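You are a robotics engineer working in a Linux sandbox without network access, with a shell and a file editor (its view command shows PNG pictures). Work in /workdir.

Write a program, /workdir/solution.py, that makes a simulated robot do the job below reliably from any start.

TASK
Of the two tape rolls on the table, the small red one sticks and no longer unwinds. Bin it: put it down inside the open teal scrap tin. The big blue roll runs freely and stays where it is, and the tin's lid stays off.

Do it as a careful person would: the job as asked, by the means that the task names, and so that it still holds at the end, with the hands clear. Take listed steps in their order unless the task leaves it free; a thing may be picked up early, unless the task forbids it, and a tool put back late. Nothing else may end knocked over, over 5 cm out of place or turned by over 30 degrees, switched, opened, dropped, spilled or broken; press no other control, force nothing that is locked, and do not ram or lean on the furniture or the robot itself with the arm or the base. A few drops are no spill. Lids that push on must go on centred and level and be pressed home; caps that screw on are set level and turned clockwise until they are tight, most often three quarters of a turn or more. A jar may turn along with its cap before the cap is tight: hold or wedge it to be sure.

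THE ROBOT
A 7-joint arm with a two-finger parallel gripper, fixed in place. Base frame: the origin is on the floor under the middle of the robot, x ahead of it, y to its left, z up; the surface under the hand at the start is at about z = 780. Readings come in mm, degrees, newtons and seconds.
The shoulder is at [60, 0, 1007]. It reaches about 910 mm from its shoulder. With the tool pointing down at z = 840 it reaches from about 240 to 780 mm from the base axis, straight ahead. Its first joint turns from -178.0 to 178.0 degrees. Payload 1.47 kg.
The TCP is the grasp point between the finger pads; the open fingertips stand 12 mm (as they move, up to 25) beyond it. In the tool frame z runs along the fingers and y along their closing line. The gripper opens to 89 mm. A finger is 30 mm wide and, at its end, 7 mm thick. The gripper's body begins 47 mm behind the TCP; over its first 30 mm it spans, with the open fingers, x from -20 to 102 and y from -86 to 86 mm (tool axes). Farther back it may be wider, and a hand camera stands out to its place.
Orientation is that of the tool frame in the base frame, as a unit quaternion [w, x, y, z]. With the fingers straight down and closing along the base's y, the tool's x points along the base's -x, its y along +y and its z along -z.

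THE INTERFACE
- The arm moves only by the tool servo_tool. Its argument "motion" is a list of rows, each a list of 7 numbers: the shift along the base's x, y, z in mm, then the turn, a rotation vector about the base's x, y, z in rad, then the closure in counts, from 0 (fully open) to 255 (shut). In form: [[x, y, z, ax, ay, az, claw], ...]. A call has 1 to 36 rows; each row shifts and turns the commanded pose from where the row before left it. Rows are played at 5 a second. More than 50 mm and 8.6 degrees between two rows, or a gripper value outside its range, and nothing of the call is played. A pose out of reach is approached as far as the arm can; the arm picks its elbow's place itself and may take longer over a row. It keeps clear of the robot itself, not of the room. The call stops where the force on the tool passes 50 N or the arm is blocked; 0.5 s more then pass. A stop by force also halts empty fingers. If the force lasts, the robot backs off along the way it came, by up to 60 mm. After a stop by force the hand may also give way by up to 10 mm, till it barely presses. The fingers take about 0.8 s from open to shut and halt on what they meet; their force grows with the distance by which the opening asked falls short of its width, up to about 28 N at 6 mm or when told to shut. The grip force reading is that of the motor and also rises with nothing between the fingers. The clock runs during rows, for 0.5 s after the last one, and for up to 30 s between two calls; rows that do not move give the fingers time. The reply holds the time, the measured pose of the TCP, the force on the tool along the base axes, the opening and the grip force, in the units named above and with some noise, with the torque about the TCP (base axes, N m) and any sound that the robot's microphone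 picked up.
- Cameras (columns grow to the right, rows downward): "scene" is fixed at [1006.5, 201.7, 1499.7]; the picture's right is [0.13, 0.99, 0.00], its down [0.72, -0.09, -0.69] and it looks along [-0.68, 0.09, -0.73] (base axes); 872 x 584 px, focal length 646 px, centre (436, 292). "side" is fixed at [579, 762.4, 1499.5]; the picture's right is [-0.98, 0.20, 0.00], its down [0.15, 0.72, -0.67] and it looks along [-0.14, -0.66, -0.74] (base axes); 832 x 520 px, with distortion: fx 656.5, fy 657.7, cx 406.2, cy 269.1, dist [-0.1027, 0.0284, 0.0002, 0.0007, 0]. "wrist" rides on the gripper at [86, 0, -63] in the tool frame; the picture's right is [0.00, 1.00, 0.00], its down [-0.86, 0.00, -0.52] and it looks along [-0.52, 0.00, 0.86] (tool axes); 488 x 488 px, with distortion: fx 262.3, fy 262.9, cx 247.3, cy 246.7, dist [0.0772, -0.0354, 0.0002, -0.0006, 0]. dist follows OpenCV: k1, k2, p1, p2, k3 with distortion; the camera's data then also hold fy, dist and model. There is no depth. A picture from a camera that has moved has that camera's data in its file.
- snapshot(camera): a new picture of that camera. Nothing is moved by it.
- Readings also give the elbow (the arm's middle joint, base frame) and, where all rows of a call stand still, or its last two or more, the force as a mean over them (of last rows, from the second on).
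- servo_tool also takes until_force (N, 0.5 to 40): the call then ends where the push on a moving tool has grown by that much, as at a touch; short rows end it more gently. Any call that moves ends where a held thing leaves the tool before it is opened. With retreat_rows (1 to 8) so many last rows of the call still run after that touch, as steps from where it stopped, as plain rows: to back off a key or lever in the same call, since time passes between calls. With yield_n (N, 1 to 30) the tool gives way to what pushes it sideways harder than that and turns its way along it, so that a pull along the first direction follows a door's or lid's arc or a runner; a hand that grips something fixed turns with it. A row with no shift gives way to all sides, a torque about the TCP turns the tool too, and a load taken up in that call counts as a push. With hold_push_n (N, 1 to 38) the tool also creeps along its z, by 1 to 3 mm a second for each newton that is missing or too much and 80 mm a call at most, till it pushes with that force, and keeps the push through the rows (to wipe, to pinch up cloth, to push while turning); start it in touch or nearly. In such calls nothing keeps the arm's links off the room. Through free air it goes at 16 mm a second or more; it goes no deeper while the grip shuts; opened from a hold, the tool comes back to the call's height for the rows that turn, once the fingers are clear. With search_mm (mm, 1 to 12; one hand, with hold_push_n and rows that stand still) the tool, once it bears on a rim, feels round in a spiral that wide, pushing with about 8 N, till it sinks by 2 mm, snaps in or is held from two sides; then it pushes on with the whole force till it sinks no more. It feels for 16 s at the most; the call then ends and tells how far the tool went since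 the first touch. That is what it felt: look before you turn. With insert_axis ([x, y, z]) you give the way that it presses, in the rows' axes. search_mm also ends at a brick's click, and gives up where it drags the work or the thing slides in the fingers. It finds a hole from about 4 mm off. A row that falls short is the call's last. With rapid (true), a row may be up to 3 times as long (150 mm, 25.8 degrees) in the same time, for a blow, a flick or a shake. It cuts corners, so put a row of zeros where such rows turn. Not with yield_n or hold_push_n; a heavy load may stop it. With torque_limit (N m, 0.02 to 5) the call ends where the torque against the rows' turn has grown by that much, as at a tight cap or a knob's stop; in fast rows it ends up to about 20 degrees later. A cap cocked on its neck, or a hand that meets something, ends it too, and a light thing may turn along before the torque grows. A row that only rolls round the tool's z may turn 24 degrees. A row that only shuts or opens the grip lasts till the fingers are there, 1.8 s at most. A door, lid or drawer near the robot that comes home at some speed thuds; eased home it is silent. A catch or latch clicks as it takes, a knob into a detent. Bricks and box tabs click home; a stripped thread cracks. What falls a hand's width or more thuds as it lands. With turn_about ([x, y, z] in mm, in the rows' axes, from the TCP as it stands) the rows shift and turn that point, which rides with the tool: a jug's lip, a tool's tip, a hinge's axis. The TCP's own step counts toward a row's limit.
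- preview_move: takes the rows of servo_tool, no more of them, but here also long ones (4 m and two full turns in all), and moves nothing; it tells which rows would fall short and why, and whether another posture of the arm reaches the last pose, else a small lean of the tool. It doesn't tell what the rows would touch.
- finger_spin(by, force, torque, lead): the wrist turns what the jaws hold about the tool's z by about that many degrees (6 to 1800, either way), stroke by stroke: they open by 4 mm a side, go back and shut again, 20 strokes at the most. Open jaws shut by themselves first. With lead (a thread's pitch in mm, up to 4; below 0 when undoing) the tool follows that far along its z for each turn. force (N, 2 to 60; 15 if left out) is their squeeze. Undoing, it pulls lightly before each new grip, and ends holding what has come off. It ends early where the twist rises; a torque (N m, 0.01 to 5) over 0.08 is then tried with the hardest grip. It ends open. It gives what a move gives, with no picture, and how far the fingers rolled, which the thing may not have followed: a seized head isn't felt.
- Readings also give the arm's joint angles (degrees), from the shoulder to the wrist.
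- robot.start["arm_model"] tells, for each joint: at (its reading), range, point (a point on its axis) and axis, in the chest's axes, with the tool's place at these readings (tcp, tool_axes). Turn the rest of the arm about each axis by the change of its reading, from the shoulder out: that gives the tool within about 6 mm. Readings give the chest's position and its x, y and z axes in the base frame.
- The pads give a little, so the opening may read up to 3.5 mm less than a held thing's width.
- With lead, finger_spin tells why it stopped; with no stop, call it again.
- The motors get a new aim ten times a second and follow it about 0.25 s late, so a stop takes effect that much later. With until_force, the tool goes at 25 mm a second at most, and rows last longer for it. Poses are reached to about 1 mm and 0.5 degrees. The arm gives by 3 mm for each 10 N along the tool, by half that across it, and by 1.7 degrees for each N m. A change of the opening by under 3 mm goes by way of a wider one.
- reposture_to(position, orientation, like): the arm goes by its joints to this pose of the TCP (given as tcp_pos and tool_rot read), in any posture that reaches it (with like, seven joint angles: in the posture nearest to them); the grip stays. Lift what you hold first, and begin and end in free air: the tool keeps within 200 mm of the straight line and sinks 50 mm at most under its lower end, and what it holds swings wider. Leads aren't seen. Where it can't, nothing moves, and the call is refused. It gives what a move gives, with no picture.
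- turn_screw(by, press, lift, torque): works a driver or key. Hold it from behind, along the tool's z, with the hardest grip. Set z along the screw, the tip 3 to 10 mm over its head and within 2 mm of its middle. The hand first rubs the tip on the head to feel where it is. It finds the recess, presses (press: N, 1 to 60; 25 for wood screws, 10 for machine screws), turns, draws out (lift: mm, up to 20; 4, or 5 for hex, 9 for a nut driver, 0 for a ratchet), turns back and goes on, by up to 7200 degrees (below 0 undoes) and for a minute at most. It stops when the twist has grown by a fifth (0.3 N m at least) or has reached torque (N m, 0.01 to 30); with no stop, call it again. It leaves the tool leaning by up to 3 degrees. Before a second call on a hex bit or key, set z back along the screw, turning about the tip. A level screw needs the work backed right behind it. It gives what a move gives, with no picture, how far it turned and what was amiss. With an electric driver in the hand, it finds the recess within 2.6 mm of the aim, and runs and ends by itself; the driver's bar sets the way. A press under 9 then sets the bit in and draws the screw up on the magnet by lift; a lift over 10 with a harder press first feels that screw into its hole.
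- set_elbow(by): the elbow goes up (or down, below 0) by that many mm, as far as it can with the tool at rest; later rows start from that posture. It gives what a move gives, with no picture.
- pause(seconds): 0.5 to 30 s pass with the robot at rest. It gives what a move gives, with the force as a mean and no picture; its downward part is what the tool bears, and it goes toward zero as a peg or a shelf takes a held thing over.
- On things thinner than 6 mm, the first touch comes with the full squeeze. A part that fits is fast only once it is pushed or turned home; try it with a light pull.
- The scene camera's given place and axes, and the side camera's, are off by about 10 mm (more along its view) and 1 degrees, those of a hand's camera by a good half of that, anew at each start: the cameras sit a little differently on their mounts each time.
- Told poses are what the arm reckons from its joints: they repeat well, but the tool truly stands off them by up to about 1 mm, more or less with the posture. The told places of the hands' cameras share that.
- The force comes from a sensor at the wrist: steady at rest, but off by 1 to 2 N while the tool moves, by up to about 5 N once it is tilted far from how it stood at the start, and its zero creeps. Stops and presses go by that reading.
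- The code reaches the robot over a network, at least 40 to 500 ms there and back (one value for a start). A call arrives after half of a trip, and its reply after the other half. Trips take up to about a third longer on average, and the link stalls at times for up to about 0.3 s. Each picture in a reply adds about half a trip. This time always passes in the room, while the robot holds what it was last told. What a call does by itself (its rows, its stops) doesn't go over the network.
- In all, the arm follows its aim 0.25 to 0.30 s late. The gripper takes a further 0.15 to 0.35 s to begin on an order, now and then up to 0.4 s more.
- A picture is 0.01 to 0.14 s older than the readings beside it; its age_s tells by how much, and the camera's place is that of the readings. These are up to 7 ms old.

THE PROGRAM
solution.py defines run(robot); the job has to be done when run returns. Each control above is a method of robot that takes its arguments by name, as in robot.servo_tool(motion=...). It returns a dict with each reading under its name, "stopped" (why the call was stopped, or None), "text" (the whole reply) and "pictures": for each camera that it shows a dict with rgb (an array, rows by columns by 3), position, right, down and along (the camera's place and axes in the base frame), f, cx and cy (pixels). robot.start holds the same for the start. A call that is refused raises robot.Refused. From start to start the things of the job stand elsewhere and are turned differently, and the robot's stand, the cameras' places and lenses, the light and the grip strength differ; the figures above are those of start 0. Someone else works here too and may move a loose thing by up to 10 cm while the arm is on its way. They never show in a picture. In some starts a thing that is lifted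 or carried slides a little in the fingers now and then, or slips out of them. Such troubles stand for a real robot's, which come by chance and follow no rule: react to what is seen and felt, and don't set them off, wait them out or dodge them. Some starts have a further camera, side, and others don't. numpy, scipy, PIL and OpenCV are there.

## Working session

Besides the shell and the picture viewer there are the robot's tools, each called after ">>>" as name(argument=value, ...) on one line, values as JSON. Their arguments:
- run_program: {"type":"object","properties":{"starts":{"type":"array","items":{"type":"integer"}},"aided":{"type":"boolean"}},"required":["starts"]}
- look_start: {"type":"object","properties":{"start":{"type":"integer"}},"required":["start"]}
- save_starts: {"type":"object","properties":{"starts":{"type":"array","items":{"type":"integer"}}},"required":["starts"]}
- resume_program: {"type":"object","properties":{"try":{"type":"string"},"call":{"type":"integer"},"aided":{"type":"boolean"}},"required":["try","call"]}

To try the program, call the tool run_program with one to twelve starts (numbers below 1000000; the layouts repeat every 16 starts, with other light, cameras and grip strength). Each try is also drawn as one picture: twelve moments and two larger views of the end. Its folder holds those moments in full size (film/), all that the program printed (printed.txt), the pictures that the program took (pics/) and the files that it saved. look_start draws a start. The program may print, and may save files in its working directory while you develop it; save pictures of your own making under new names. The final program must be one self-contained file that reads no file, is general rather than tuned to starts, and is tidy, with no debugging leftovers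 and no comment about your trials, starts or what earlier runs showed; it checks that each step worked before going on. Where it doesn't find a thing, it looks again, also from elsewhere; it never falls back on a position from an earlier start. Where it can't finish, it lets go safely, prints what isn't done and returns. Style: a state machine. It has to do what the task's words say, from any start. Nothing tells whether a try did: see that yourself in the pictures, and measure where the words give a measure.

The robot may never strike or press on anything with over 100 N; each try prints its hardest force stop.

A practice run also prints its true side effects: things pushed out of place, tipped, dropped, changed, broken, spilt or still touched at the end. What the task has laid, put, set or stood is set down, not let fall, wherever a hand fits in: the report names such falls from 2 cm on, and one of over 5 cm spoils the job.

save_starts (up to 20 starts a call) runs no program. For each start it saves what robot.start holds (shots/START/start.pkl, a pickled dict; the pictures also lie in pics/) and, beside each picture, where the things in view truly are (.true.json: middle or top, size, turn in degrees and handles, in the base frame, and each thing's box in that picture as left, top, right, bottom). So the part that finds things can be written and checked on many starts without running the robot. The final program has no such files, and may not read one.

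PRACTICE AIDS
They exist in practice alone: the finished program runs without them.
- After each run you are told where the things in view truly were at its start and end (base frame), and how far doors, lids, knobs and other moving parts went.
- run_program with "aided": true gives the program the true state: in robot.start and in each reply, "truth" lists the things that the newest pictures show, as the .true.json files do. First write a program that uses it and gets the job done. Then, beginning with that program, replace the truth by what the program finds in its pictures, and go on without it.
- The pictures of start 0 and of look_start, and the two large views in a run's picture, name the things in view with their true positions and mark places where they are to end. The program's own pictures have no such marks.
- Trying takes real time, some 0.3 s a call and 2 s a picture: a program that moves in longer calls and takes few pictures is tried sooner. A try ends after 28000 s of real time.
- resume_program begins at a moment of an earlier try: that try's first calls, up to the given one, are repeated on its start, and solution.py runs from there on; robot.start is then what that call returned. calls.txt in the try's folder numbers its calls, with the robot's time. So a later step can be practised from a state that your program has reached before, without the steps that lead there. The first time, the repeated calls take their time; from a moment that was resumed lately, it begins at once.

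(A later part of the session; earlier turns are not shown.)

```bash
cd /workdir/dev; cat a_head.py b_vision.py
```

```text
"""Put the small red tape roll down inside the open teal scrap tin.

The tin is too narrow for a hand that spans the whole roll, so the roll is
pinched by its wall, with one finger in its hole. Lengths are in mm, angles
in degrees unless a name says otherwise.
"""
from collections import Counter, namedtuple
from contextlib import suppress
from enum import Enum, auto
from itertools import product

import cv2
import numpy as np
from scipy.ndimage import map_coordinates
from scipy.optimize import least_squares
from scipy.sparse import coo_matrix
from scipy.sparse.csgraph import connected_components
from scipy.spatial import ConvexHull, cKDTree
from scipy.spatial.transform import Rotation

UP = np.array([0.0, 0.0, 1.0])
BENCH_Z = 780.0

# A cylinder as it shows in pictures: coloured outside, but for a disc on its end faces.
Shape = namedtuple("Shape", "colour radius height disc")
ROLL = Shape("red", 30.6, 18.2, 20.0)
TIN = Shape("teal", 47.0, 78.2, 47.0)

# The roll and the tin as the hand meets them: radii, and heights over the tin's foot.
ROLL_HOLE = 18.0
TIN_BORE = 44.0
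TIN_WALL = 4.0
TIN_RIM = 80.0
TIN_FLOOR = 4.0

Thing = namedtuple("Thing", "centre axis")


# ---------------------------------------------------------------- geometry

def unit(v):
    return v / (np.linalg.norm(v, axis=-1, keepdims=True) + 1e-12)


def turn(axis, degrees):
    return Rotation.from_rotvec(np.radians(degrees) * np.asarray(axis, float)).as_matrix()


def heading(degrees):
    return np.array([np.cos(np.radians(degrees)), np.sin(np.radians(degrees)), 0.0])


def wrap(degrees):
    return (degrees + 180.0) % 360.0 - 180.0


def frame_about(axis):
    """A rotation matrix whose third column is the axis."""
    first = unit(np.cross(np.eye(3)[np.argmin(np.abs(axis))], axis))
    return np.column_stack([first, np.cross(axis, first), axis])


def circle(count):
    angles = np.arange(count) * 2 * np.pi / count
    return np.column_stack([np.cos(angles), np.sin(angles), np.zeros(count)])


def rest_height(shape, axis):
    """Height of a cylinder's centre over its lowest point."""
    upright = min(abs(axis[2]), 1.0)
    return shape.height / 2 * upright + shape.radius * np.sqrt(1 - upright ** 2)


# -------------------------------------------------------------------- hand

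FINGER_HALF_WIDTH = 15.0


def finger_joint(width):
    """y and z of a finger's root joint in the tool frame, at this opening."""
    y = width / 2 + 26.0
    return y, np.sqrt(55.0 ** 2 - (y - 35.0) ** 2) - 90.9


def fingertip_z(width):
    return finger_joint(width)[1] + 61.0


def hand_parts(width):
    """Corners of the convex parts of the hand in the tool frame; fingers first."""
    pad = width / 2
    jy, jz = finger_joint(width)
    crank = np.arctan2(jy - 35.0, jz + 90.9) + np.radians(32.0)
    elbow = (35.0 + 54.0 * np.sin(crank), 54.0 * np.cos(crank) - 90.9)
    linkage = [
        (FINGER_HALF_WIDTH, [(pad, jz + 61), (pad + 7, jz + 61), (pad + 11, jz + 25), (pad, jz + 20)]),
        (13.0, [(pad + 1, jz + 22), (pad + 10, jz + 25), (pad + 22, jz + 12), (26, -80), (14, -76)]),
        (8.0, [(pad + 20, jz + 14), (pad + 31, jz + 4.5), elbow, (42, -94), (28, -90)]),
    ]
    parts = [np.array([(x, side * y, z) for x in (-half, half) for y, z in outline])
             for half, outline in linkage for side in (-1, 1)]
    parts.append(np.array([(sx * x, sy * y, z) for sx in (-1, 1) for sy in (-1, 1)
                           for x, y, z in ((17, 48, -47), (24, 56, -80), (38, 50, -150))], float))
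    parts.append(np.array(list(product((68, 104), (-18, 18), (-46, -82))), float))
    parts.append(np.array([(x + dx, y, z) for x, z in ((86, -70), (30, -135))
                           for dx in (-10, 10) for y in (-8, 8)], float))
    parts.append(np.array(list(product((-60, -25), (-18, 18), (-70, -112))), float))
    parts.append(np.vstack([46 * circle(10) + [0, 0, z] for z in (-150, -290)]))
    return parts


# ------------------------------------------------------------------ vision

CAMERA_PLACE = np.array([86.0, 0.0, -63.0])
CAMERA_AXES = np.column_stack([[0, 1, 0], unit(np.array([-0.856, 0, -0.517])),
                               unit(np.array([-0.517, 0, 0.856]))])
ROLL_AXES = [UP] + [heading(degrees) for degrees in range(0, 180, 30)]
WIDE_REACHES = (18, 9, 5, 3)


class Mount:
    """What is known of the hand camera's true seat: a shift and a turn (rad) in its axes."""

    def __init__(self):
        self.offset = np.zeros(6)
        self.weight = np.diag(1 / np.array([4.0, 4.0, 5.0, 0.01, 0.01, 0.01]))

    def adopt(self, other):
        self.offset, self.weight = other.offset, other.weight


class View:
    """An undistorted picture with its camera. Hand pictures get a mount and the parts that block them."""

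    def __init__(self, picture, mount=None, parts=()):
        self.K = np.array([[picture["f"], 0, picture["cx"]],
                           [0, picture.get("fy", picture["f"]), picture["cy"]], [0, 0, 1.0]])
        self.told_place = np.array(picture["position"], float)
        self.told_axes = Rotation.from_matrix(np.column_stack(
            [picture["right"], picture["down"], picture["along"]])).as_matrix()
        self.mount = mount
        raw = np.ascontiguousarray(picture["rgb"]).astype(np.float32)
        self.size = raw.shape[1::-1]
        maps = cv2.initUndistortRectifyMap(self.K, np.array(picture.get("dist", np.zeros(5)), float),
                                           None, self.K, self.size, cv2.CV_32FC1)
        rgb = cv2.remap(raw, *maps, cv2.INTER_CUBIC, borderMode=cv2.BORDER_REPLICATE).clip(0, 255)
        self.open = ((maps[0] > 1) & (maps[0] < self.size[0] - 2)
                     & (maps[1] > 1) & (maps[1] < self.size[1] - 2))
        if mount is not None:
            self.open &= ~self._hand_mask(parts)
        self.grey = rgb.mean(axis=2)
        plain = self.open & (self.grey > 50) & (self.grey < 220) & (np.ptp(rgb, axis=2) < 0.45 * self.grey)
        if plain.any():
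            cast = np.median(rgb[plain] / self.grey[plain, None], axis=0)
            rgb = rgb / cast.astype(np.float32)
        red, green, blue = cv2.split(cv2.GaussianBlur(rgb, (0, 0), 0.8))
        self.tone = {"red": red - green, "teal": green - red}
        self.mask = {
            "red": (red - green > 0.27 * (red + green) + 5) & (green - blue < 0.36 * (red - blue)) & self.open,
            "teal": ((green - red > 0.11 * (red + green) + 3) & (blue - green < 0.35 * (green - red))
                     & (green - blue < 0.9 * (green - red)) & self.open),
        }

    def _hand_mask(self, parts):
        shift, spin = self.mount.offset[:3], Rotation.from_rotvec(self.mount.offset[3:]).as_matrix()
        mask = np.zeros(self.size[::-1], np.uint8)
        for part in parts:
            local = ((part - CAMERA_PLACE) @ CAMERA_AXES - shift) @ spin
            pixels = local @ self.K.T
            pixels = pixels[:, :2] / np.maximum(pixels[:, 2:], 5.0)
            cv2.fillConvexPoly(mask, cv2.convexHull(pixels.round().astype(np.int32)), 1)
        margin = 6 if self.mount.offset.any() else 18
        return cv2.dilate(mask, cv2.getStructuringElement(cv2.MORPH_ELLIPSE, (2 * margin + 1,) * 2)) > 0

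    def pose(self, offset=None):
        if self.mount is None:
            return self.told_place, self.told_axes
        offset = self.mount.offset if offset is None else offset
        return (self.told_place + self.told_axes @ offset[:3],
                self.told_axes @ Rotation.from_rotvec(offset[3:]).as_matrix())

    def project(self, points, offset=None):
        place, axes = self.pose(offset)
        pixels = (points - place) @ axes @ self.K.T
        return pixels[..., :2] / np.maximum(pixels[..., 2:], 1.0)

    def on_level(self, pixels, z):
        """Where the rays through these pixels meet the level z."""
        place, axes = self.pose()
        rays = np.insert(np.asarray(pixels, float), 2, 1.0, axis=-1) @ np.linalg.inv(self.K).T @ axes.T
        return place + rays * ((z - place[2]) / np.minimum(rays[..., 2], -1e-3))[..., None]

    @staticmethod
    def sample(image, pixels):
        return map_coordinates(image.astype(np.float32), [pixels[..., 1], pixels[..., 0]], order=1)


def match_colour(view, shape, thing, slack):
    """Slide the shape's drawn colour over the picture: the best overlap (0 to 1) and its shift."""
    ring = circle(32) @ frame_about(thing.axis).T
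    facing = np.sign((view.pose()[0] - thing.centre) @ thing.axis)
    end = facing * thing.axis * shape.height / 2
    body = view.project(thing.centre + np.vstack([shape.radius * ring + end, shape.radius * ring - end]))
    disc = view.project(thing.centre + shape.disc * ring + end)
    extent = np.ptp(body, axis=0).max()
    middle = body.mean(axis=0)
    if not 12 < extent < 420 or (middle < 0).any() or (middle >= view.size).any():
        return 0.0, np.zeros(2)
    corner = np.floor(body.min(axis=0) - 0.12 * extent).astype(int)
    size = np.ceil(body.max(axis=0) + 0.12 * extent).astype(int) - corner
    drawn = np.zeros(size[::-1], np.uint8)
    for outline, value in ((body, 1), (disc, 0)):
        cv2.fillConvexPoly(drawn, cv2.convexHull(((outline - corner) * 16).astype(np.int32)), value, shift=4)
    near = cv2.dilate(drawn, np.ones((int(0.24 * extent) | 1,) * 2, np.uint8))
    inner = disc.mean(axis=0) + 0.8 * (disc - disc.mean(axis=0))
    cv2.fillConvexPoly(near, cv2.convexHull((inner - corner).round().astype(np.int32)), 4)
    reach = int(slack * extent / (2 * shape.radius)) + 1
    shift = np.float32([[1, 0, reach - corner[0]], [0, 1, reach - corner[1]]])
    coloured, visible = (cv2.warpAffine(image.astype(np.float32), shift, tuple(size + 2 * reach))
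                         for image in (view.mask[shape.colour], view.open))
    both, seen, around = (cv2.matchTemplate(image, template.astype(np.float32), cv2.TM_CCORR)
                          for image, template in ((coloured, drawn), (visible, drawn), (coloured, near)))
    overlap = both / (np.maximum(seen, 0.6 * drawn.sum()) + around - both + 0.02 * (near > 0).sum())
    row, column = np.unravel_index(np.argmax(overlap), overlap.shape)
    return float(overlap[row, column]), np.array([column, row]) - reach


def spot(view, shape, axes):
    """Scored guesses at the shape standing on the bench, one for each patch of its colour."""
    count, _, stats, middles = cv2.connectedComponentsWithStats(view.mask[shape.colour].astype(np.uint8))
    guesses = []
    for area, middle in zip(stats[1:, cv2.CC_STAT_AREA], middles[1:]):
        point = view.on_level(middle, BENCH_Z + shape.height / 2)
        true_area = area * (np.linalg.norm(point - view.pose()[0]) / view.K[0, 0]) ** 2
        if not 250 < true_area < 20 * shape.radius ** 2 or np.hypot(*point[:2]) > 1150:
            continue
        tries = []
        for axis in axes:
            level = BENCH_Z + rest_height(shape, axis)
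            centre = view.on_level(middle, level)
            for slack in (1.2 * shape.radius, 0.3 * shape.radius):
                score, shift = match_colour(view, shape, Thing(centre, axis), slack)
                centre = view.on_level(view.project(centre) + shift, level)
            tries.append((score, Thing(centre, axis)))
        guesses.append(max(tries, key=lambda scored: scored[0]))
    return [guess for guess in guesses if guess[0] > 0.25]


def find(views, shape, axes):
    """Places where the views agree on the shape, best first, as (weight, thing)."""
    guesses = [(score, thing, view) for view in views for score, thing in spot(view, shape, axes)]
    places = []
    for score, thing, _ in sorted(guesses, key=lambda guess: -guess[0]):
        if all(np.linalg.norm(thing.centre - other.centre) > 60 for _, other in places):
            votes = {id(view): s for s, other, view in sorted(guesses, key=lambda guess: guess[0])
                     if np.linalg.norm(thing.centre - other.centre) <= 60}
            places.append((sum(s ** 3 for s in votes.values()), thing))
    return sorted(places, key=lambda place: -place[0])


def leaning_roll(views, near):
    """A guess at a roll that rests on something: where the views' rays meet, with the axis that fits best."""
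    matrix, vector, count = np.zeros((3, 3)), np.zeros(3), 0
    for view in views:
        spots = [thing.centre for _, thing in spot(view, ROLL, ROLL_AXES) if np.linalg.norm(thing.centre - near) < 80]
        if spots:
            place = view.pose()[0]
            ray = unit(spots[0] - place)
            across = np.eye(3) - np.outer(ray, ray)
            matrix, vector, count = matrix + across, vector + across @ place, count + 1
    centre = np.linalg.solve(matrix, vector) if count >= 3 else near
    axes = [UP] + [turn(heading(degrees), slope) @ UP for slope in (20, 40, 60, 80) for degrees in range(0, 360, 30)]
    return max((Thing(centre, axis) for axis in axes),
               key=lambda roll: sum(match_colour(view, ROLL, roll, 6.0)[0] for view in views))


def outline(view, shape, thing):
    """Points of the shape's visible edges in its own frame, with their normals in the picture.

    The normals point away from the colour. The last result marks edges that have colour on one side.
    """
    frame = frame_about(thing.axis)
    eye = (view.pose()[0] - thing.centre) @ frame
    ring = circle(72)
    side_seen = ring @ eye > shape.radius
    points, along, sense, coloured = [], [], [], []
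    for end in (-1, 1):
        lift = UP * end * shape.height / 2
        face_seen = end * eye[2] > shape.height / 2
        edges = [(shape.radius, side_seen != face_seen, 1)]
        if face_seen:
            edges.append((shape.disc, side_seen | (shape.disc < shape.radius), -1))
        for radius, chosen, sign in edges:
            points.append(radius * ring[chosen] + lift)
            along.append(np.cross(UP, ring[chosen]))
            sense.append(np.column_stack([np.tile(lift if sign < 0 else 0 * lift, (chosen.sum(), 1)),
                                          np.full(chosen.sum(), sign)]))
            coloured.append(side_seen[chosen] | (shape.disc < shape.radius))
    points, along, sense, coloured = (np.concatenate(v) for v in (points, along, sense, coloured))
    pixels = view.project(thing.centre + points @ frame.T)
    tangents = unit(view.project(thing.centre + (points + along) @ frame.T) - pixels)
    normals = tangents[:, ::-1] * [1, -1]
    outward = pixels - view.project(thing.centre + sense[:, :3] @ frame.T)
    normals *= (np.sign((normals * outward).sum(axis=1)) * sense[:, 3])[:, None]
    return points, pixels, normals, coloured


def trace_edges(view, shape, thing, reach):
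    """Look across the outline for the true edges: model points, found pixels, normals, share found."""
    points, pixels, normals, coloured = outline(view, shape, thing)
    steps = np.arange(-reach - 1, reach + 1.01, 0.5)
    probes = pixels[:, None] + steps[:, None] * normals[:, None]
    in_sight = view.sample(view.open, probes).min(axis=1) > 0.99
    tone, grey = view.sample(view.tone[shape.colour], probes), view.sample(view.grey, probes)
    colour_beyond = view.sample(view.mask[shape.colour], probes[:, 2:-2] + 3.5 * normals[:, None])
    response = (tone[:, :-4] - tone[:, 4:]) * (1 - colour_beyond)
    response[~coloured] = 0.5 * np.abs(grey[:, :-4] - grey[:, 4:])[~coloured]
    best = np.argmax(response * (1 - 0.4 * (steps[2:-2] / reach) ** 2), axis=1).clip(1, len(steps) - 6)
    before, peak, after = (response[np.arange(len(best)), best + k] for k in (-1, 0, 1))
    curve = np.minimum(before - 2 * peak + after, -1e-3)
    distance = steps[2:-2][best] + 0.5 * np.clip((before - after) / (2 * curve), -1, 1)
    found = in_sight & (peak > (9 if shape is ROLL else 4))
    return points[found], (pixels + distance[:, None] * normals)[found], normals[found], in_sight.sum()


def fit(views, shape, guess, level_sd, tilt_sd, calibrate=False, reaches=(9, 5, 3)):
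    """Fit the shape to the edges in the views.

    level_sd and tilt_sd say how far its height and axis may leave the guess. With calibrate the hand
    camera's seat is fitted too. Returns the thing, for each view the share of the outline that fits,
    and the mount as this fit has it.
    """
    mount = views[0].mount
    basis = frame_about(guess.axis)
    prior = mount.offset.copy() if calibrate else np.zeros(0)
    values = np.concatenate([guess.centre, [0.0, 0.0], prior])

    def swing(v):
        return Rotation.from_rotvec(basis[:, :2] @ v[3:5]).as_matrix()

    def misses(v, view, edges):
        points, pixels, normals = edges
        model = view.project(v[:3] + points @ swing(v).T, v[5:] if calibrate else None)
        return ((model - pixels) * normals).sum(axis=1)

    def residuals(v):
        parts = [np.arcsinh(2 * misses(v, view, edges)) / 4 for view, edges in zip(views, traced)]
        parts += [(v[:3] - guess.centre) / [100.0, 100.0, level_sd], v[3:5] / np.radians(tilt_sd)]
        if calibrate:
            parts.append(mount.weight @ (v[5:] - prior))
        return np.concatenate(parts)

    for reach in reaches:
        thing = Thing(values[:3], swing(values) @ guess.axis)
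        traced, in_sight = [], []
        if calibrate:
            mount.offset = values[5:]
        for view in views:
            points, pixels, normals, count = trace_edges(view, shape, thing, reach)
            traced.append((points @ frame_about(thing.axis).T @ swing(values), pixels, normals))
            in_sight.append(count)
        result = least_squares(residuals, values, x_scale="jac", max_nfev=15)
        values = result.x
    tolerances = [max(1.3, view.K[0, 0] / np.linalg.norm(values[:3] - view.told_place)) for view in views]
    shares = np.array([(np.abs(misses(values, view, edges)) < tolerance).sum() / max(count, 45)
                       for view, edges, count, tolerance in zip(views, traced, in_sight, tolerances)])
    learnt = Mount()
    if calibrate:
        mount.offset, learnt.offset = prior, values[5:]
        spread = np.linalg.inv(result.jac.T @ result.jac)[5:, 5:]
        learnt.weight = np.linalg.cholesky(np.linalg.inv(spread)).T
    return Thing(values[:3], swing(values) @ guess.axis), shares, learnt



def red_area_inside(view, tin):
    """How many square mm of red the view shows through the tin's mouth; the shade in there dulls it."""
    mouth = np.zeros(view.open.shape, np.uint8)
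    rim = tin.centre + TIN.height / 2 * UP + TIN_BORE * circle(36)
    cv2.fillConvexPoly(mouth, view.project(rim).round().astype(np.int32), 1)
    distance = np.linalg.norm(tin.centre - (TIN.height / 2 - ROLL.height) * UP - view.pose()[0])
    red = (view.tone["red"] > 0.27 * view.grey + 4) & view.open & (mouth > 0)
    return red.sum() * (distance / view.K[0, 0]) ** 2
```

```bash
cd /workdir/dev; cat c_stereo.py d_plan.py e_arm.py
```

```text
def texture(view):
    """Fine detail of a view, and its local power."""
    bright = np.sqrt(view.grey + 6)
    detail = (cv2.GaussianBlur(bright, (0, 0), 0.7) - cv2.GaussianBlur(bright, (0, 0), 3.0)) * view.open
    return detail, cv2.blur(detail * detail, (7, 7))


def edge_points(view, others):
    """Points in space for the edges of one view, at the level where the other views agree with it."""
    def from_level(v, z):
        place, axes = v.pose()
        return v.K @ axes.T @ np.column_stack([np.eye(3)[:, :2], z * UP - place])

    detail, power = texture(view)
    edges = cv2.Canny(cv2.GaussianBlur(15 * np.sqrt(view.grey + 6), (0, 0), 1.0).astype(np.uint8),
                      12, 24, L2gradient=True) > 0
    red = cv2.morphologyEx(view.mask["red"].astype(np.uint8), cv2.MORPH_CLOSE, np.ones((41, 41), np.uint8))
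    usable = cv2.erode((view.open & (red == 0)).astype(np.uint8), np.ones((9, 9), np.uint8)) > 0
    rows, columns = np.nonzero(edges & usable & (power > 0.008))
    if not len(rows):
        return np.zeros((0, 3))
    levels = np.arange(BENCH_Z - 12, BENCH_Z + 215, 3.0)
    details = [texture(other)[0] for other in others]
    scores = np.empty((len(levels), len(rows)), np.float32)
    for index, z in enumerate(levels):
        agreement = []
        for other, image in zip(others, details):
            warped = cv2.warpPerspective(image, from_level(other, z) @ np.linalg.inv(from_level(view, z)),
                                         view.size, flags=cv2.INTER_LINEAR | cv2.WARP_INVERSE_MAP)
            shared, own = (cv2.blur(warped * factor, (7, 7))[rows, columns] for factor in (detail, warped))
            agreement.append(shared / np.sqrt((power[rows, columns] + 0.002) * (own + 0.002)))
        scores[index] = np.sort(agreement, axis=0)[-2:].mean(axis=0)
    best = scores.argmax(axis=0)
    rival = np.where(np.abs(np.arange(len(levels))[:, None] - best) > 5, scores, -1).max(axis=0)
    sure = (scores.max(axis=0) > 0.65) & (scores.max(axis=0) - rival > 0.05)
    return view.on_level(np.column_stack([columns, rows])[sure], levels[best[sure]])


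def blank_votes(points, views):
    """For each point, how many views show a plain surface where it would be."""
    votes = np.zeros(len(points))
    for view in views:
        pixels = view.project(points)
        votes += (view.sample(view.open, pixels) > 0.99) & (view.sample(texture(view)[1], pixels) < 0.003)
    return votes


def map_obstacles(views, witnesses):
    """Points on whatever stands above the bench, the red roll left out.

    Little can hide a high point, so the witnesses, which may be older views, weed out false ones there.
    """
    clouds = []
    for view in views:
        others = sorted((v for v in views if v is not view),
                        key=lambda v: np.linalg.norm(v.told_place - view.told_place))
        points = edge_points(view, others[:4])
        clouds.append(points[points[:, 2] > BENCH_Z + 5])
    points = np.vstack(clouds)
    support = sum(cKDTree(cloud).query(points)[0] < 3.5 for cloud in clouds)
    high = points[:, 2] > BENCH_Z + TIN_RIM + 10
    real = (support - blank_votes(points, views) >= 2) & ~(high & (blank_votes(points, witnesses) >= 2))
    points, first = np.unique(np.round(points[real] / 3) * 3, axis=0, return_index=True)
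    if not len(points):
        return points
    pairs = cKDTree(points).query_pairs(6.5, output_type="ndarray")
    links = coo_matrix((np.ones(len(pairs)), tuple(pairs.T)), shape=(len(points),) * 2)
    group = connected_components(links, directed=False)[1]
    strength = np.bincount(group, weights=support[real][first] - 1.7)
    return points[strength[group] >= np.where(high[real][first], 25, 8)]


# ---------------------------------------------------------------- planning

SHOULDER = np.array([60.0, 0.0, 1007.0])
WRIST_REACH = (245.0, 640.0)
SPIN_LIMIT = 150.0
FINGERS_DOWN = np.diag([1.0, -1.0, -1.0])
PINCH_OPENING = 32.0
PINCH_DEPTH = 11.0
# Tilts of the fingers, best first. An upright finger nearly fills the roll's hole and can wedge there.
WALL_TILTS = (35, 43, 50, 27, 58, -35, -43, 65, 0)
RELEASE_WIDENING = 7.0
MIN_GAP = 3.0
LEVELS = BENCH_Z + TIN_RIM + np.array([14.0, 40.0, 70.0, 100.0, 130.0])

Pose = namedtuple("Pose", "place axes")
Grasp = namedtuple("Grasp", "pose opening retreat")


def bearing(place):
    return np.degrees(np.arctan2(place[..., 1] - SHOULDER[1], place[..., 0] - SHOULDER[0]))


def swing_to(direction):
    """Rotation vector that takes straight down to this direction."""
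    axis = np.cross(-UP, direction)
    return unit(axis) * np.arctan2(np.linalg.norm(axis), -direction[2])


def posed(place, swing, spin):
    """The pose with this lean (a rotation vector) and spin; at spin 0 the camera is on the far side."""
    return Pose(place, Rotation.from_rotvec(swing).as_matrix() @ turn(UP, bearing(place) - spin) @ FINGERS_DOWN)


def lean_and_spin(pose):
    swing = swing_to(pose.axes[:, 2])
    x = Rotation.from_rotvec(-swing).apply(pose.axes[:, 0])
    return swing, wrap(bearing(pose.place) - np.degrees(np.arctan2(x[1], x[0])))


def outward(degrees, direction):
    """Rotation vector that leans the fingers by so much toward the given bearing."""
    return -np.radians(degrees) * heading(direction + 90)


def shifted(pose, shift):
    return Pose(pose.place + shift, pose.axes)


def in_reach(place, z_axis):
    """Whether the arm's wrist can stand behind a tool at this place that points this way."""
    flange = place - 247.0 * z_axis - SHOULDER
    along = (flange * z_axis).sum(axis=-1)
    across = np.linalg.norm(flange - along[..., None] * z_axis, axis=-1)
    distance = np.hypot(along, across - 76.0)
    return (distance > WRIST_REACH[0]) & (distance < WRIST_REACH[1])


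def lookout(target, spin, height=1025.0):
    """A pose high over the bench with the fingers aimed at the target."""
    distance = np.hypot(*(target - SHOULDER)[:2])
    swing = outward(np.clip((distance - 250) / 10, 12, 35), bearing(target))
    z = posed(target, swing, 0).axes[:, 2]
    target = target - max(distance - 870, 0) * heading(bearing(target))
    return posed(target + z * (height - target[2]) / z[2], swing, spin)


def between(start, goal, spin=None, step=15.0):
    """Poses from start to goal, the start left out; the wrist never spins through its stop."""
    (swing0, spin0), (swing1, spin1) = lean_and_spin(start), lean_and_spin(goal)
    spin0 = spin0 if spin is None else spin
    angle = (abs(wrap(bearing(goal.place) - bearing(start.place)) - (spin1 - spin0))
             + np.degrees(np.linalg.norm(swing1 - swing0)))
    count = int(max(np.linalg.norm(goal.place - start.place) / step, angle / min(step / 3.5, 7.0))) + 1
    return [posed(start.place + t * (goal.place - start.place), swing0 + t * (swing1 - swing0),
                  spin0 + t * (spin1 - spin0)) for t in np.arange(1, count + 1) / count]


def cylinder_points(shape, thing, count=24, ends=(-1, 1)):
    ring = shape.radius * circle(count) @ frame_about(thing.axis).T
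    return thing.centre + np.vstack([ring + end * thing.axis * shape.height / 2 for end in ends])


def in_tool(thing, pose):
    return Thing((thing.centre - pose.place) @ pose.axes, thing.axis @ pose.axes)


def in_base(thing, pose):
    return Thing(pose.place + pose.axes @ thing.centre, pose.axes @ thing.axis)


def levelled(pose, held):
    """The pose turned about the held roll's centre till the roll lies level; one held on edge stays so."""
    roll = in_base(held, pose)
    if abs(roll.axis[2]) < 0.6:
        return pose
    axes = Rotation.from_rotvec(-swing_to(-roll.axis * np.sign(roll.axis[2]))).as_matrix() @ pose.axes
    return Pose(roll.centre - axes @ held.centre, axes)


class Hand:
    """The hand at one opening, with the roll if it holds it, for tests of clearance."""

    def __init__(self, width, held=None):
        parts = hand_parts(width) + ([] if held is None else [cylinder_points(ROLL, held, 12)])
        planes = [np.unique(ConvexHull(part).equations.round(4), axis=0) for part in parts]
        self.planes = np.vstack(planes).astype(np.float32)
        self.starts = np.cumsum([0] + [len(p) for p in planes[:-1]])
        self.corners = np.vstack(parts)
        self.body = np.vstack(hand_parts(width)[2:])

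    def lowest(self, pose):
        return pose.place[2] + (self.corners @ pose.axes[2]).min()

    def gap(self, pose, obstacles):
        """Distance to the nearest obstacle, or from all but the fingers to the bench."""
        local = (obstacles - pose.place) @ pose.axes
        local = local[((local > self.corners.min(axis=0) - 30) & (local < self.corners.max(axis=0) + 30)).all(axis=1)]
        heights = self.planes[:, :3] @ local.T.astype(np.float32) + self.planes[:, 3:]
        bench = pose.place[2] + (self.body @ pose.axes[2]).min() - BENCH_Z
        return float(np.maximum.reduceat(heights, self.starts).min(initial=min(30.0, bench + 8)))

    def path_gap(self, poses, obstacles, enough=-np.inf):
        """Least gap along the poses; below zero where one is out of reach."""
        least = 30.0
        for pose in poses:
            least = min(least, self.gap(pose, obstacles) if in_reach(pose.place, pose.axes[:, 2]) else -50.0)
            if least < enough:
                break
        return least


def through(corners):
    """Poses along straight legs between the corners, the first corner left out."""
    return [pose for start, goal in zip(corners, corners[1:]) for pose in between(start, goal)]


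def way_up(hand, pose, level, obstacles):
    """The clearest way from the pose to where the hand is above the level: its gap and its corners.

    It goes straight up, or slants back, or first backs out from under an overhang.
    """
    rise = max(level - hand.lowest(pose), 0.0) * UP
    flat = pose.axes[:, 2] * [1, 1, 0]
    backs = [-heading(bearing(pose.place))] + ([-unit(flat)] if np.linalg.norm(flat) > 0.1 else [])
    ways = [(0, [rise])]
    for length, back in product((25, 50, 90), backs):
        ways += [(length / 25, [length * back + rise]), (length / 25 + 1, [length * back, length * back + rise])]
    best = (-np.inf, -np.inf, [])
    for cost, shifts in ways:
        corners = [shifted(pose, shift) for shift in shifts]
        gap = hand.path_gap(through([pose] + corners), obstacles, best[0] + cost)
        if min(gap, 18) - cost > best[0]:
            best = (min(gap, 18) - cost, gap, corners)
        if gap >= 18 or not rise.any():
            break
    return best[1:]


def plan_route(hand, start, goal, obstacles, levels):
    """Up, across and down, at the first level that is clear: the gap, the corners up and the corners down."""
    best = (-np.inf, [start], [goal])
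    for level in levels:
        (gap0, up), (gap1, down) = (way_up(hand, pose, level, obstacles) for pose in (start, goal))
        gap = min(gap0 + 6, gap1 + 6, hand.path_gap(between(up[-1], down[-1]), obstacles, best[0]))
        if gap > best[0] + 2:
            best = (gap, up, down[::-1] + [goal])
        if gap >= 13:
            break
    return best


def wall_pinch(roll, yaw, tilt, side, backing):
    """One finger in the roll's hole, one outside. With a tilt only a corner of the fingers goes in.

    The hand leaves along the roll's axis or, backing, along the fingers.
    """
    axis = roll.axis * np.sign(roll.axis[2])
    flat = Rotation.from_rotvec(swing_to(-axis)).as_matrix() @ turn(UP, yaw) @ FINGERS_DOWN
    axes = flat @ turn([0, 1, 0], tilt)
    slope, lead = np.tan(np.radians(abs(tilt))), 1 if tilt >= 0 else -1
    ahead, behind = PINCH_DEPTH / slope if tilt else 2 * FINGER_HALF_WIDTH, PINCH_DEPTH * slope
    inner_contact = np.sqrt(ROLL_HOLE ** 2 - ((ahead + behind) / 2) ** 2)
    corner = (roll.centre + axis * (ROLL.height / 2 - PINCH_DEPTH)
              + lead * flat[:, 0] * (behind - ahead) / 2
              + side * flat[:, 1] * (inner_contact + ROLL.radius) / 2)
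    place = corner + lead * FINGER_HALF_WIDTH * axes[:, 0] - fingertip_z(PINCH_OPENING) * axes[:, 2]
    away = axes[:, 2] / (axes[:, 2] @ axis) if backing else axis
    return Grasp(Pose(place, axes), PINCH_OPENING, away * (PINCH_DEPTH + 10))


def face_pinch(roll, tilt, side):
    """For a roll that stands on its edge: a finger on each flat face, near its top."""
    y = side * roll.axis
    z = turn(y, tilt) @ unit(np.cross(y, np.cross(y, UP)))
    opening = ROLL.height + 22
    place = roll.centre - (12 + fingertip_z(ROLL.height)) * z
    return Grasp(Pose(place, np.column_stack([np.cross(y, z), y, z])), opening, -32 * z)


def plan_grasps(roll, obstacles):
    """Ways to take the roll, best first, as (maker, its arguments)."""
    if abs(roll.axis[2]) > 0.6:
        kinds = [(WALL_TILTS.index(choice[1]) ** 1.5 + 2 * choice[3], wall_pinch, choice)
                 for choice in product(range(0, 360, 15), WALL_TILTS, (-1, 1), (False, True))]
    else:
        kinds = [(0.2 * abs(choice[0]), face_pinch, choice) for choice in product(range(-45, 46, 15), (-1, 1))]
    options = []
    for cost, maker, choice in kinds:
        grasp = maker(roll, *choice)
        z, spin = grasp.pose.axes[:, 2], lean_and_spin(grasp.pose)[1]
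        if (abs(spin) < SPIN_LIMIT and z @ heading(bearing(roll.centre)) > -0.2
                and in_reach(grasp.pose.place, z) and in_reach(grasp.pose.place + grasp.retreat, z)):
            options.append((cost + 0.03 * abs(spin), (maker, choice), grasp))
    ranked = []
    for cost, choice, grasp in sorted(options, key=lambda option: option[0]):
        if len(ranked) >= 6 and cost > sorted(c for c, _ in ranked)[5]:
            break
        hover = shifted(grasp.pose, grasp.retreat)
        gap = Hand(grasp.opening).path_gap([grasp.pose, hover], obstacles, MIN_GAP)
        if gap >= MIN_GAP:
            loaded = Hand(grasp.opening, in_tool(roll, grasp.pose))
            gap = min(gap, loaded.gap(hover, obstacles) + 3, way_up(loaded, hover, LEVELS[1], obstacles)[0] + 3)
        if gap >= MIN_GAP:
            ranked.append((cost + 0.08 * max(20 - gap, 0) ** 2, choice))
    return [choice for _, choice in sorted(ranked, key=lambda option: option[0])]


def edge_samples(parts, spacing=3.0):
    """Points along the edges of convex parts."""
    points = []
    for part in parts:
        hull = ConvexHull(part)
        for face, neighbours in enumerate(hull.neighbors):
            for corner, other in enumerate(neighbours):
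                if other > face and hull.equations[face, :3] @ hull.equations[other, :3] < 0.99:
                    a, b = part[np.delete(hull.simplices[face], corner)]
                    points.append(np.linspace(a, b, int(np.linalg.norm(b - a) / spacing) + 2))
    return np.unique(np.vstack(points).round(), axis=0)


def plan_placings(held, width, tin, obstacles, spin_now):
    """Poses that hold the roll as low in the tin as the hand can get, best first.

    Each comes with the pose straight above it at which the roll is clear of the rim.
    """
    rim, floor = tin.centre[2] - TIN.height / 2 + np.array([TIN_RIM, TIN_FLOOR])
    skin = edge_samples(hand_parts(width + RELEASE_WIDENING)[:10])
    skin = (skin[skin[:, 2] > -85] - held.centre).astype(np.float32)
    edge = cylinder_points(ROLL, held, 16) - held.centre
    offsets = np.vstack([np.zeros((1, 3)), 4.5 * circle(6), 8.5 * circle(16)])[:, :2].astype(np.float32)
    out = bearing(tin.centre)
    leans = [(0, 0)] + list(product((5, 10), range(0, 360, 30))) + list(product(range(15, 60, 4), range(-45, 46, 9)))
    options = []
    for (lean, direction), spin in product(leans, range(-135, 136, 15)):
        axes = posed(tin.centre, outward(lean, out + direction), spin).axes
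        axis, reach_back = axes @ held.axis, axes @ held.centre
        slope = np.degrees(np.arccos(min(abs(axis[2]), 1.0)))
        if 48 < slope < 70 or not in_reach(tin.centre - 9 * heading(out) - reach_back, axes[:, 2]):
            continue
        points = skin @ axes.T.astype(np.float32)
        radii = np.linalg.norm(points[:, :2] + offsets[:, None], axis=2)
        beside = np.maximum(np.abs(radii - TIN_BORE - TIN_WALL / 2) - TIN_WALL / 2 - 2.0, 0)
        resting = floor + rest_height(ROLL, axis)
        heights = np.maximum((rim + 1 - points[:, 2] - 12 * beside).max(axis=1), resting)
        play = TIN_BORE - np.linalg.norm((edge @ axes.T)[:, :2] + offsets[:, None], axis=2).max(axis=1)
        places = np.column_stack([tin.centre[:2] + offsets, heights]) - reach_back
        rises = rim + 10 + rest_height(ROLL, axis) - heights
        costs = (heights - floor + 0.7 * (heights - resting) + 0.2 * min(slope, 90 - slope) + 0.05 * lean
                 + 0.015 * abs(spin - spin_now) + 1.5 * np.maximum(6 - play, 0))
        costs[(play < 3.5) | (rises < 25) | ~in_reach(places, axes[:, 2])
              | ~in_reach(places + rises[:, None] * UP, axes[:, 2])] = np.inf
        best = np.argmin(costs)
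        if np.isfinite(costs[best]):
            options.append((costs[best], Pose(places[best], axes), rises[best]))
    hand, ranked = Hand(width + RELEASE_WIDENING, held), []
    for cost, pose, rise in sorted(options, key=lambda option: option[0]):
        if len(ranked) >= 6 and cost > sorted(option[0] for option in ranked)[5]:
            break
        entry = shifted(pose, rise * UP)
        gap = hand.path_gap([pose] + between(pose, entry), obstacles, MIN_GAP)
        if gap >= MIN_GAP:
            ranked.append((cost + 0.08 * max(16 - gap, 0) ** 2, pose, entry))
    return [option[1:] for option in sorted(ranked, key=lambda option: option[0])]


# --------------------------------------------------------------------- arm

FULL_OPENING = 88.7
MM_PER_COUNT = 0.35
SHUT = 255
MAX_ROWS = 36


class Arm:
    """The robot's controls in terms of poses. Moves tell whether they arrived."""

    def __init__(self, robot):
        self.robot = robot
        self.mount = Mount()
        self.claw = 0
        self._read(robot.start)

    def _read(self, reply):
        w, x, y, z = reply["tool_rot"]
        self.pose = Pose(np.array(reply["tcp_pos"], float), Rotation.from_quat([x, y, z, w]).as_matrix())
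        self.width = reply["grip_width"]
        self.elbow = np.array(reply["elbow"], float)
        self.stopped = reply["stopped"]
        last_joint = reply["joint angles"][6]
        self.spin = last_joint + wrap(lean_and_spin(self.pose)[1] - last_joint)

    def _rows(self, goals, step):
        rows, pose, spin = [], self.pose, self.spin
        for goal in goals:
            for following in between(pose, goal, spin, step):
                rotation = Rotation.from_matrix(following.axes @ pose.axes.T).as_rotvec()
                rows.append([*map(float, following.place - pose.place), *map(float, rotation), self.claw])
                pose = following
            spin = None
        return rows

    def _play(self, rows, **guard):
        for first in range(0, len(rows), MAX_ROWS):
            self._read(self.robot.servo_tool(motion=rows[first:first + MAX_ROWS], **guard))
            if self.stopped:
                return False
        return True

    def _still(self, count):
        return [[0.0] * 6 + [self.claw]] * count

    def is_at(self, goal, distance=3.5, degrees=3.0):
        return (np.linalg.norm(goal.place - self.pose.place) < distance
                and Rotation.from_matrix(goal.axes @ self.pose.axes.T).magnitude() < np.radians(degrees))

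    def can_follow(self, goals):
        step = 25.0
        while len(self._rows(goals, step)) > MAX_ROWS and step < 100:
            step *= 1.3
        rows = self._rows(goals, step)
        return len(rows) > MAX_ROWS or "fall short" not in self.robot.preview_move(motion=rows)["text"]

    def fly(self, goal):
        """Move through free air."""
        return self._play(self._rows([goal], 25.0) + self._still(1)) and self.is_at(goal)

    def creep(self, goal, step=5.0):
        """Move slowly, and stop at a light touch."""
        if not self.is_at(goal, 0.4, 0.4):
            self._play(self._rows([goal], step), until_force=3.5)
        return self.is_at(goal)

    def open_to(self, width):
        self.claw = int(np.clip(round((FULL_OPENING - width) / MM_PER_COUNT), 0, SHUT))
        self._play(self._still(5))

    def shut(self):
        self.claw = SHUT
        self._play(self._still(6))

    def grips(self):
        return self.claw == SHUT and 8 < self.width < 28

    def straighten(self):
        """From a lookout, stand the hand upright under a raised elbow; there the joints have most room."""
        out = bearing(self.pose.place)
        if abs((self.elbow - SHOULDER) @ heading(out + 90)) > 50:
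            self._read(self.robot.set_elbow(by=200))
        goal = posed(SHOULDER + 600 * heading(out) + 20 * UP, np.zeros(3), 0.0)
        x, y, z, w = map(float, Rotation.from_matrix(goal.axes).as_quat())
        with suppress(self.robot.Refused):
            self._read(self.robot.reposture_to(position=goal.place.tolist(), orientation=[w, x, y, z],
                                               like=[float(out), 25, 0, 73, 0, 81, 0]))

    def picture(self, camera="wrist"):
        return self.robot.snapshot(camera=camera)["pictures"][camera]

    def hand_view(self, picture, held=None):
        """The view of a hand picture, without the hand and without the roll that it holds."""
        parts = hand_parts(self.width)[:7] + ([] if held is None else [cylinder_points(ROLL, held)])
        return View(picture, self.mount, parts)
```

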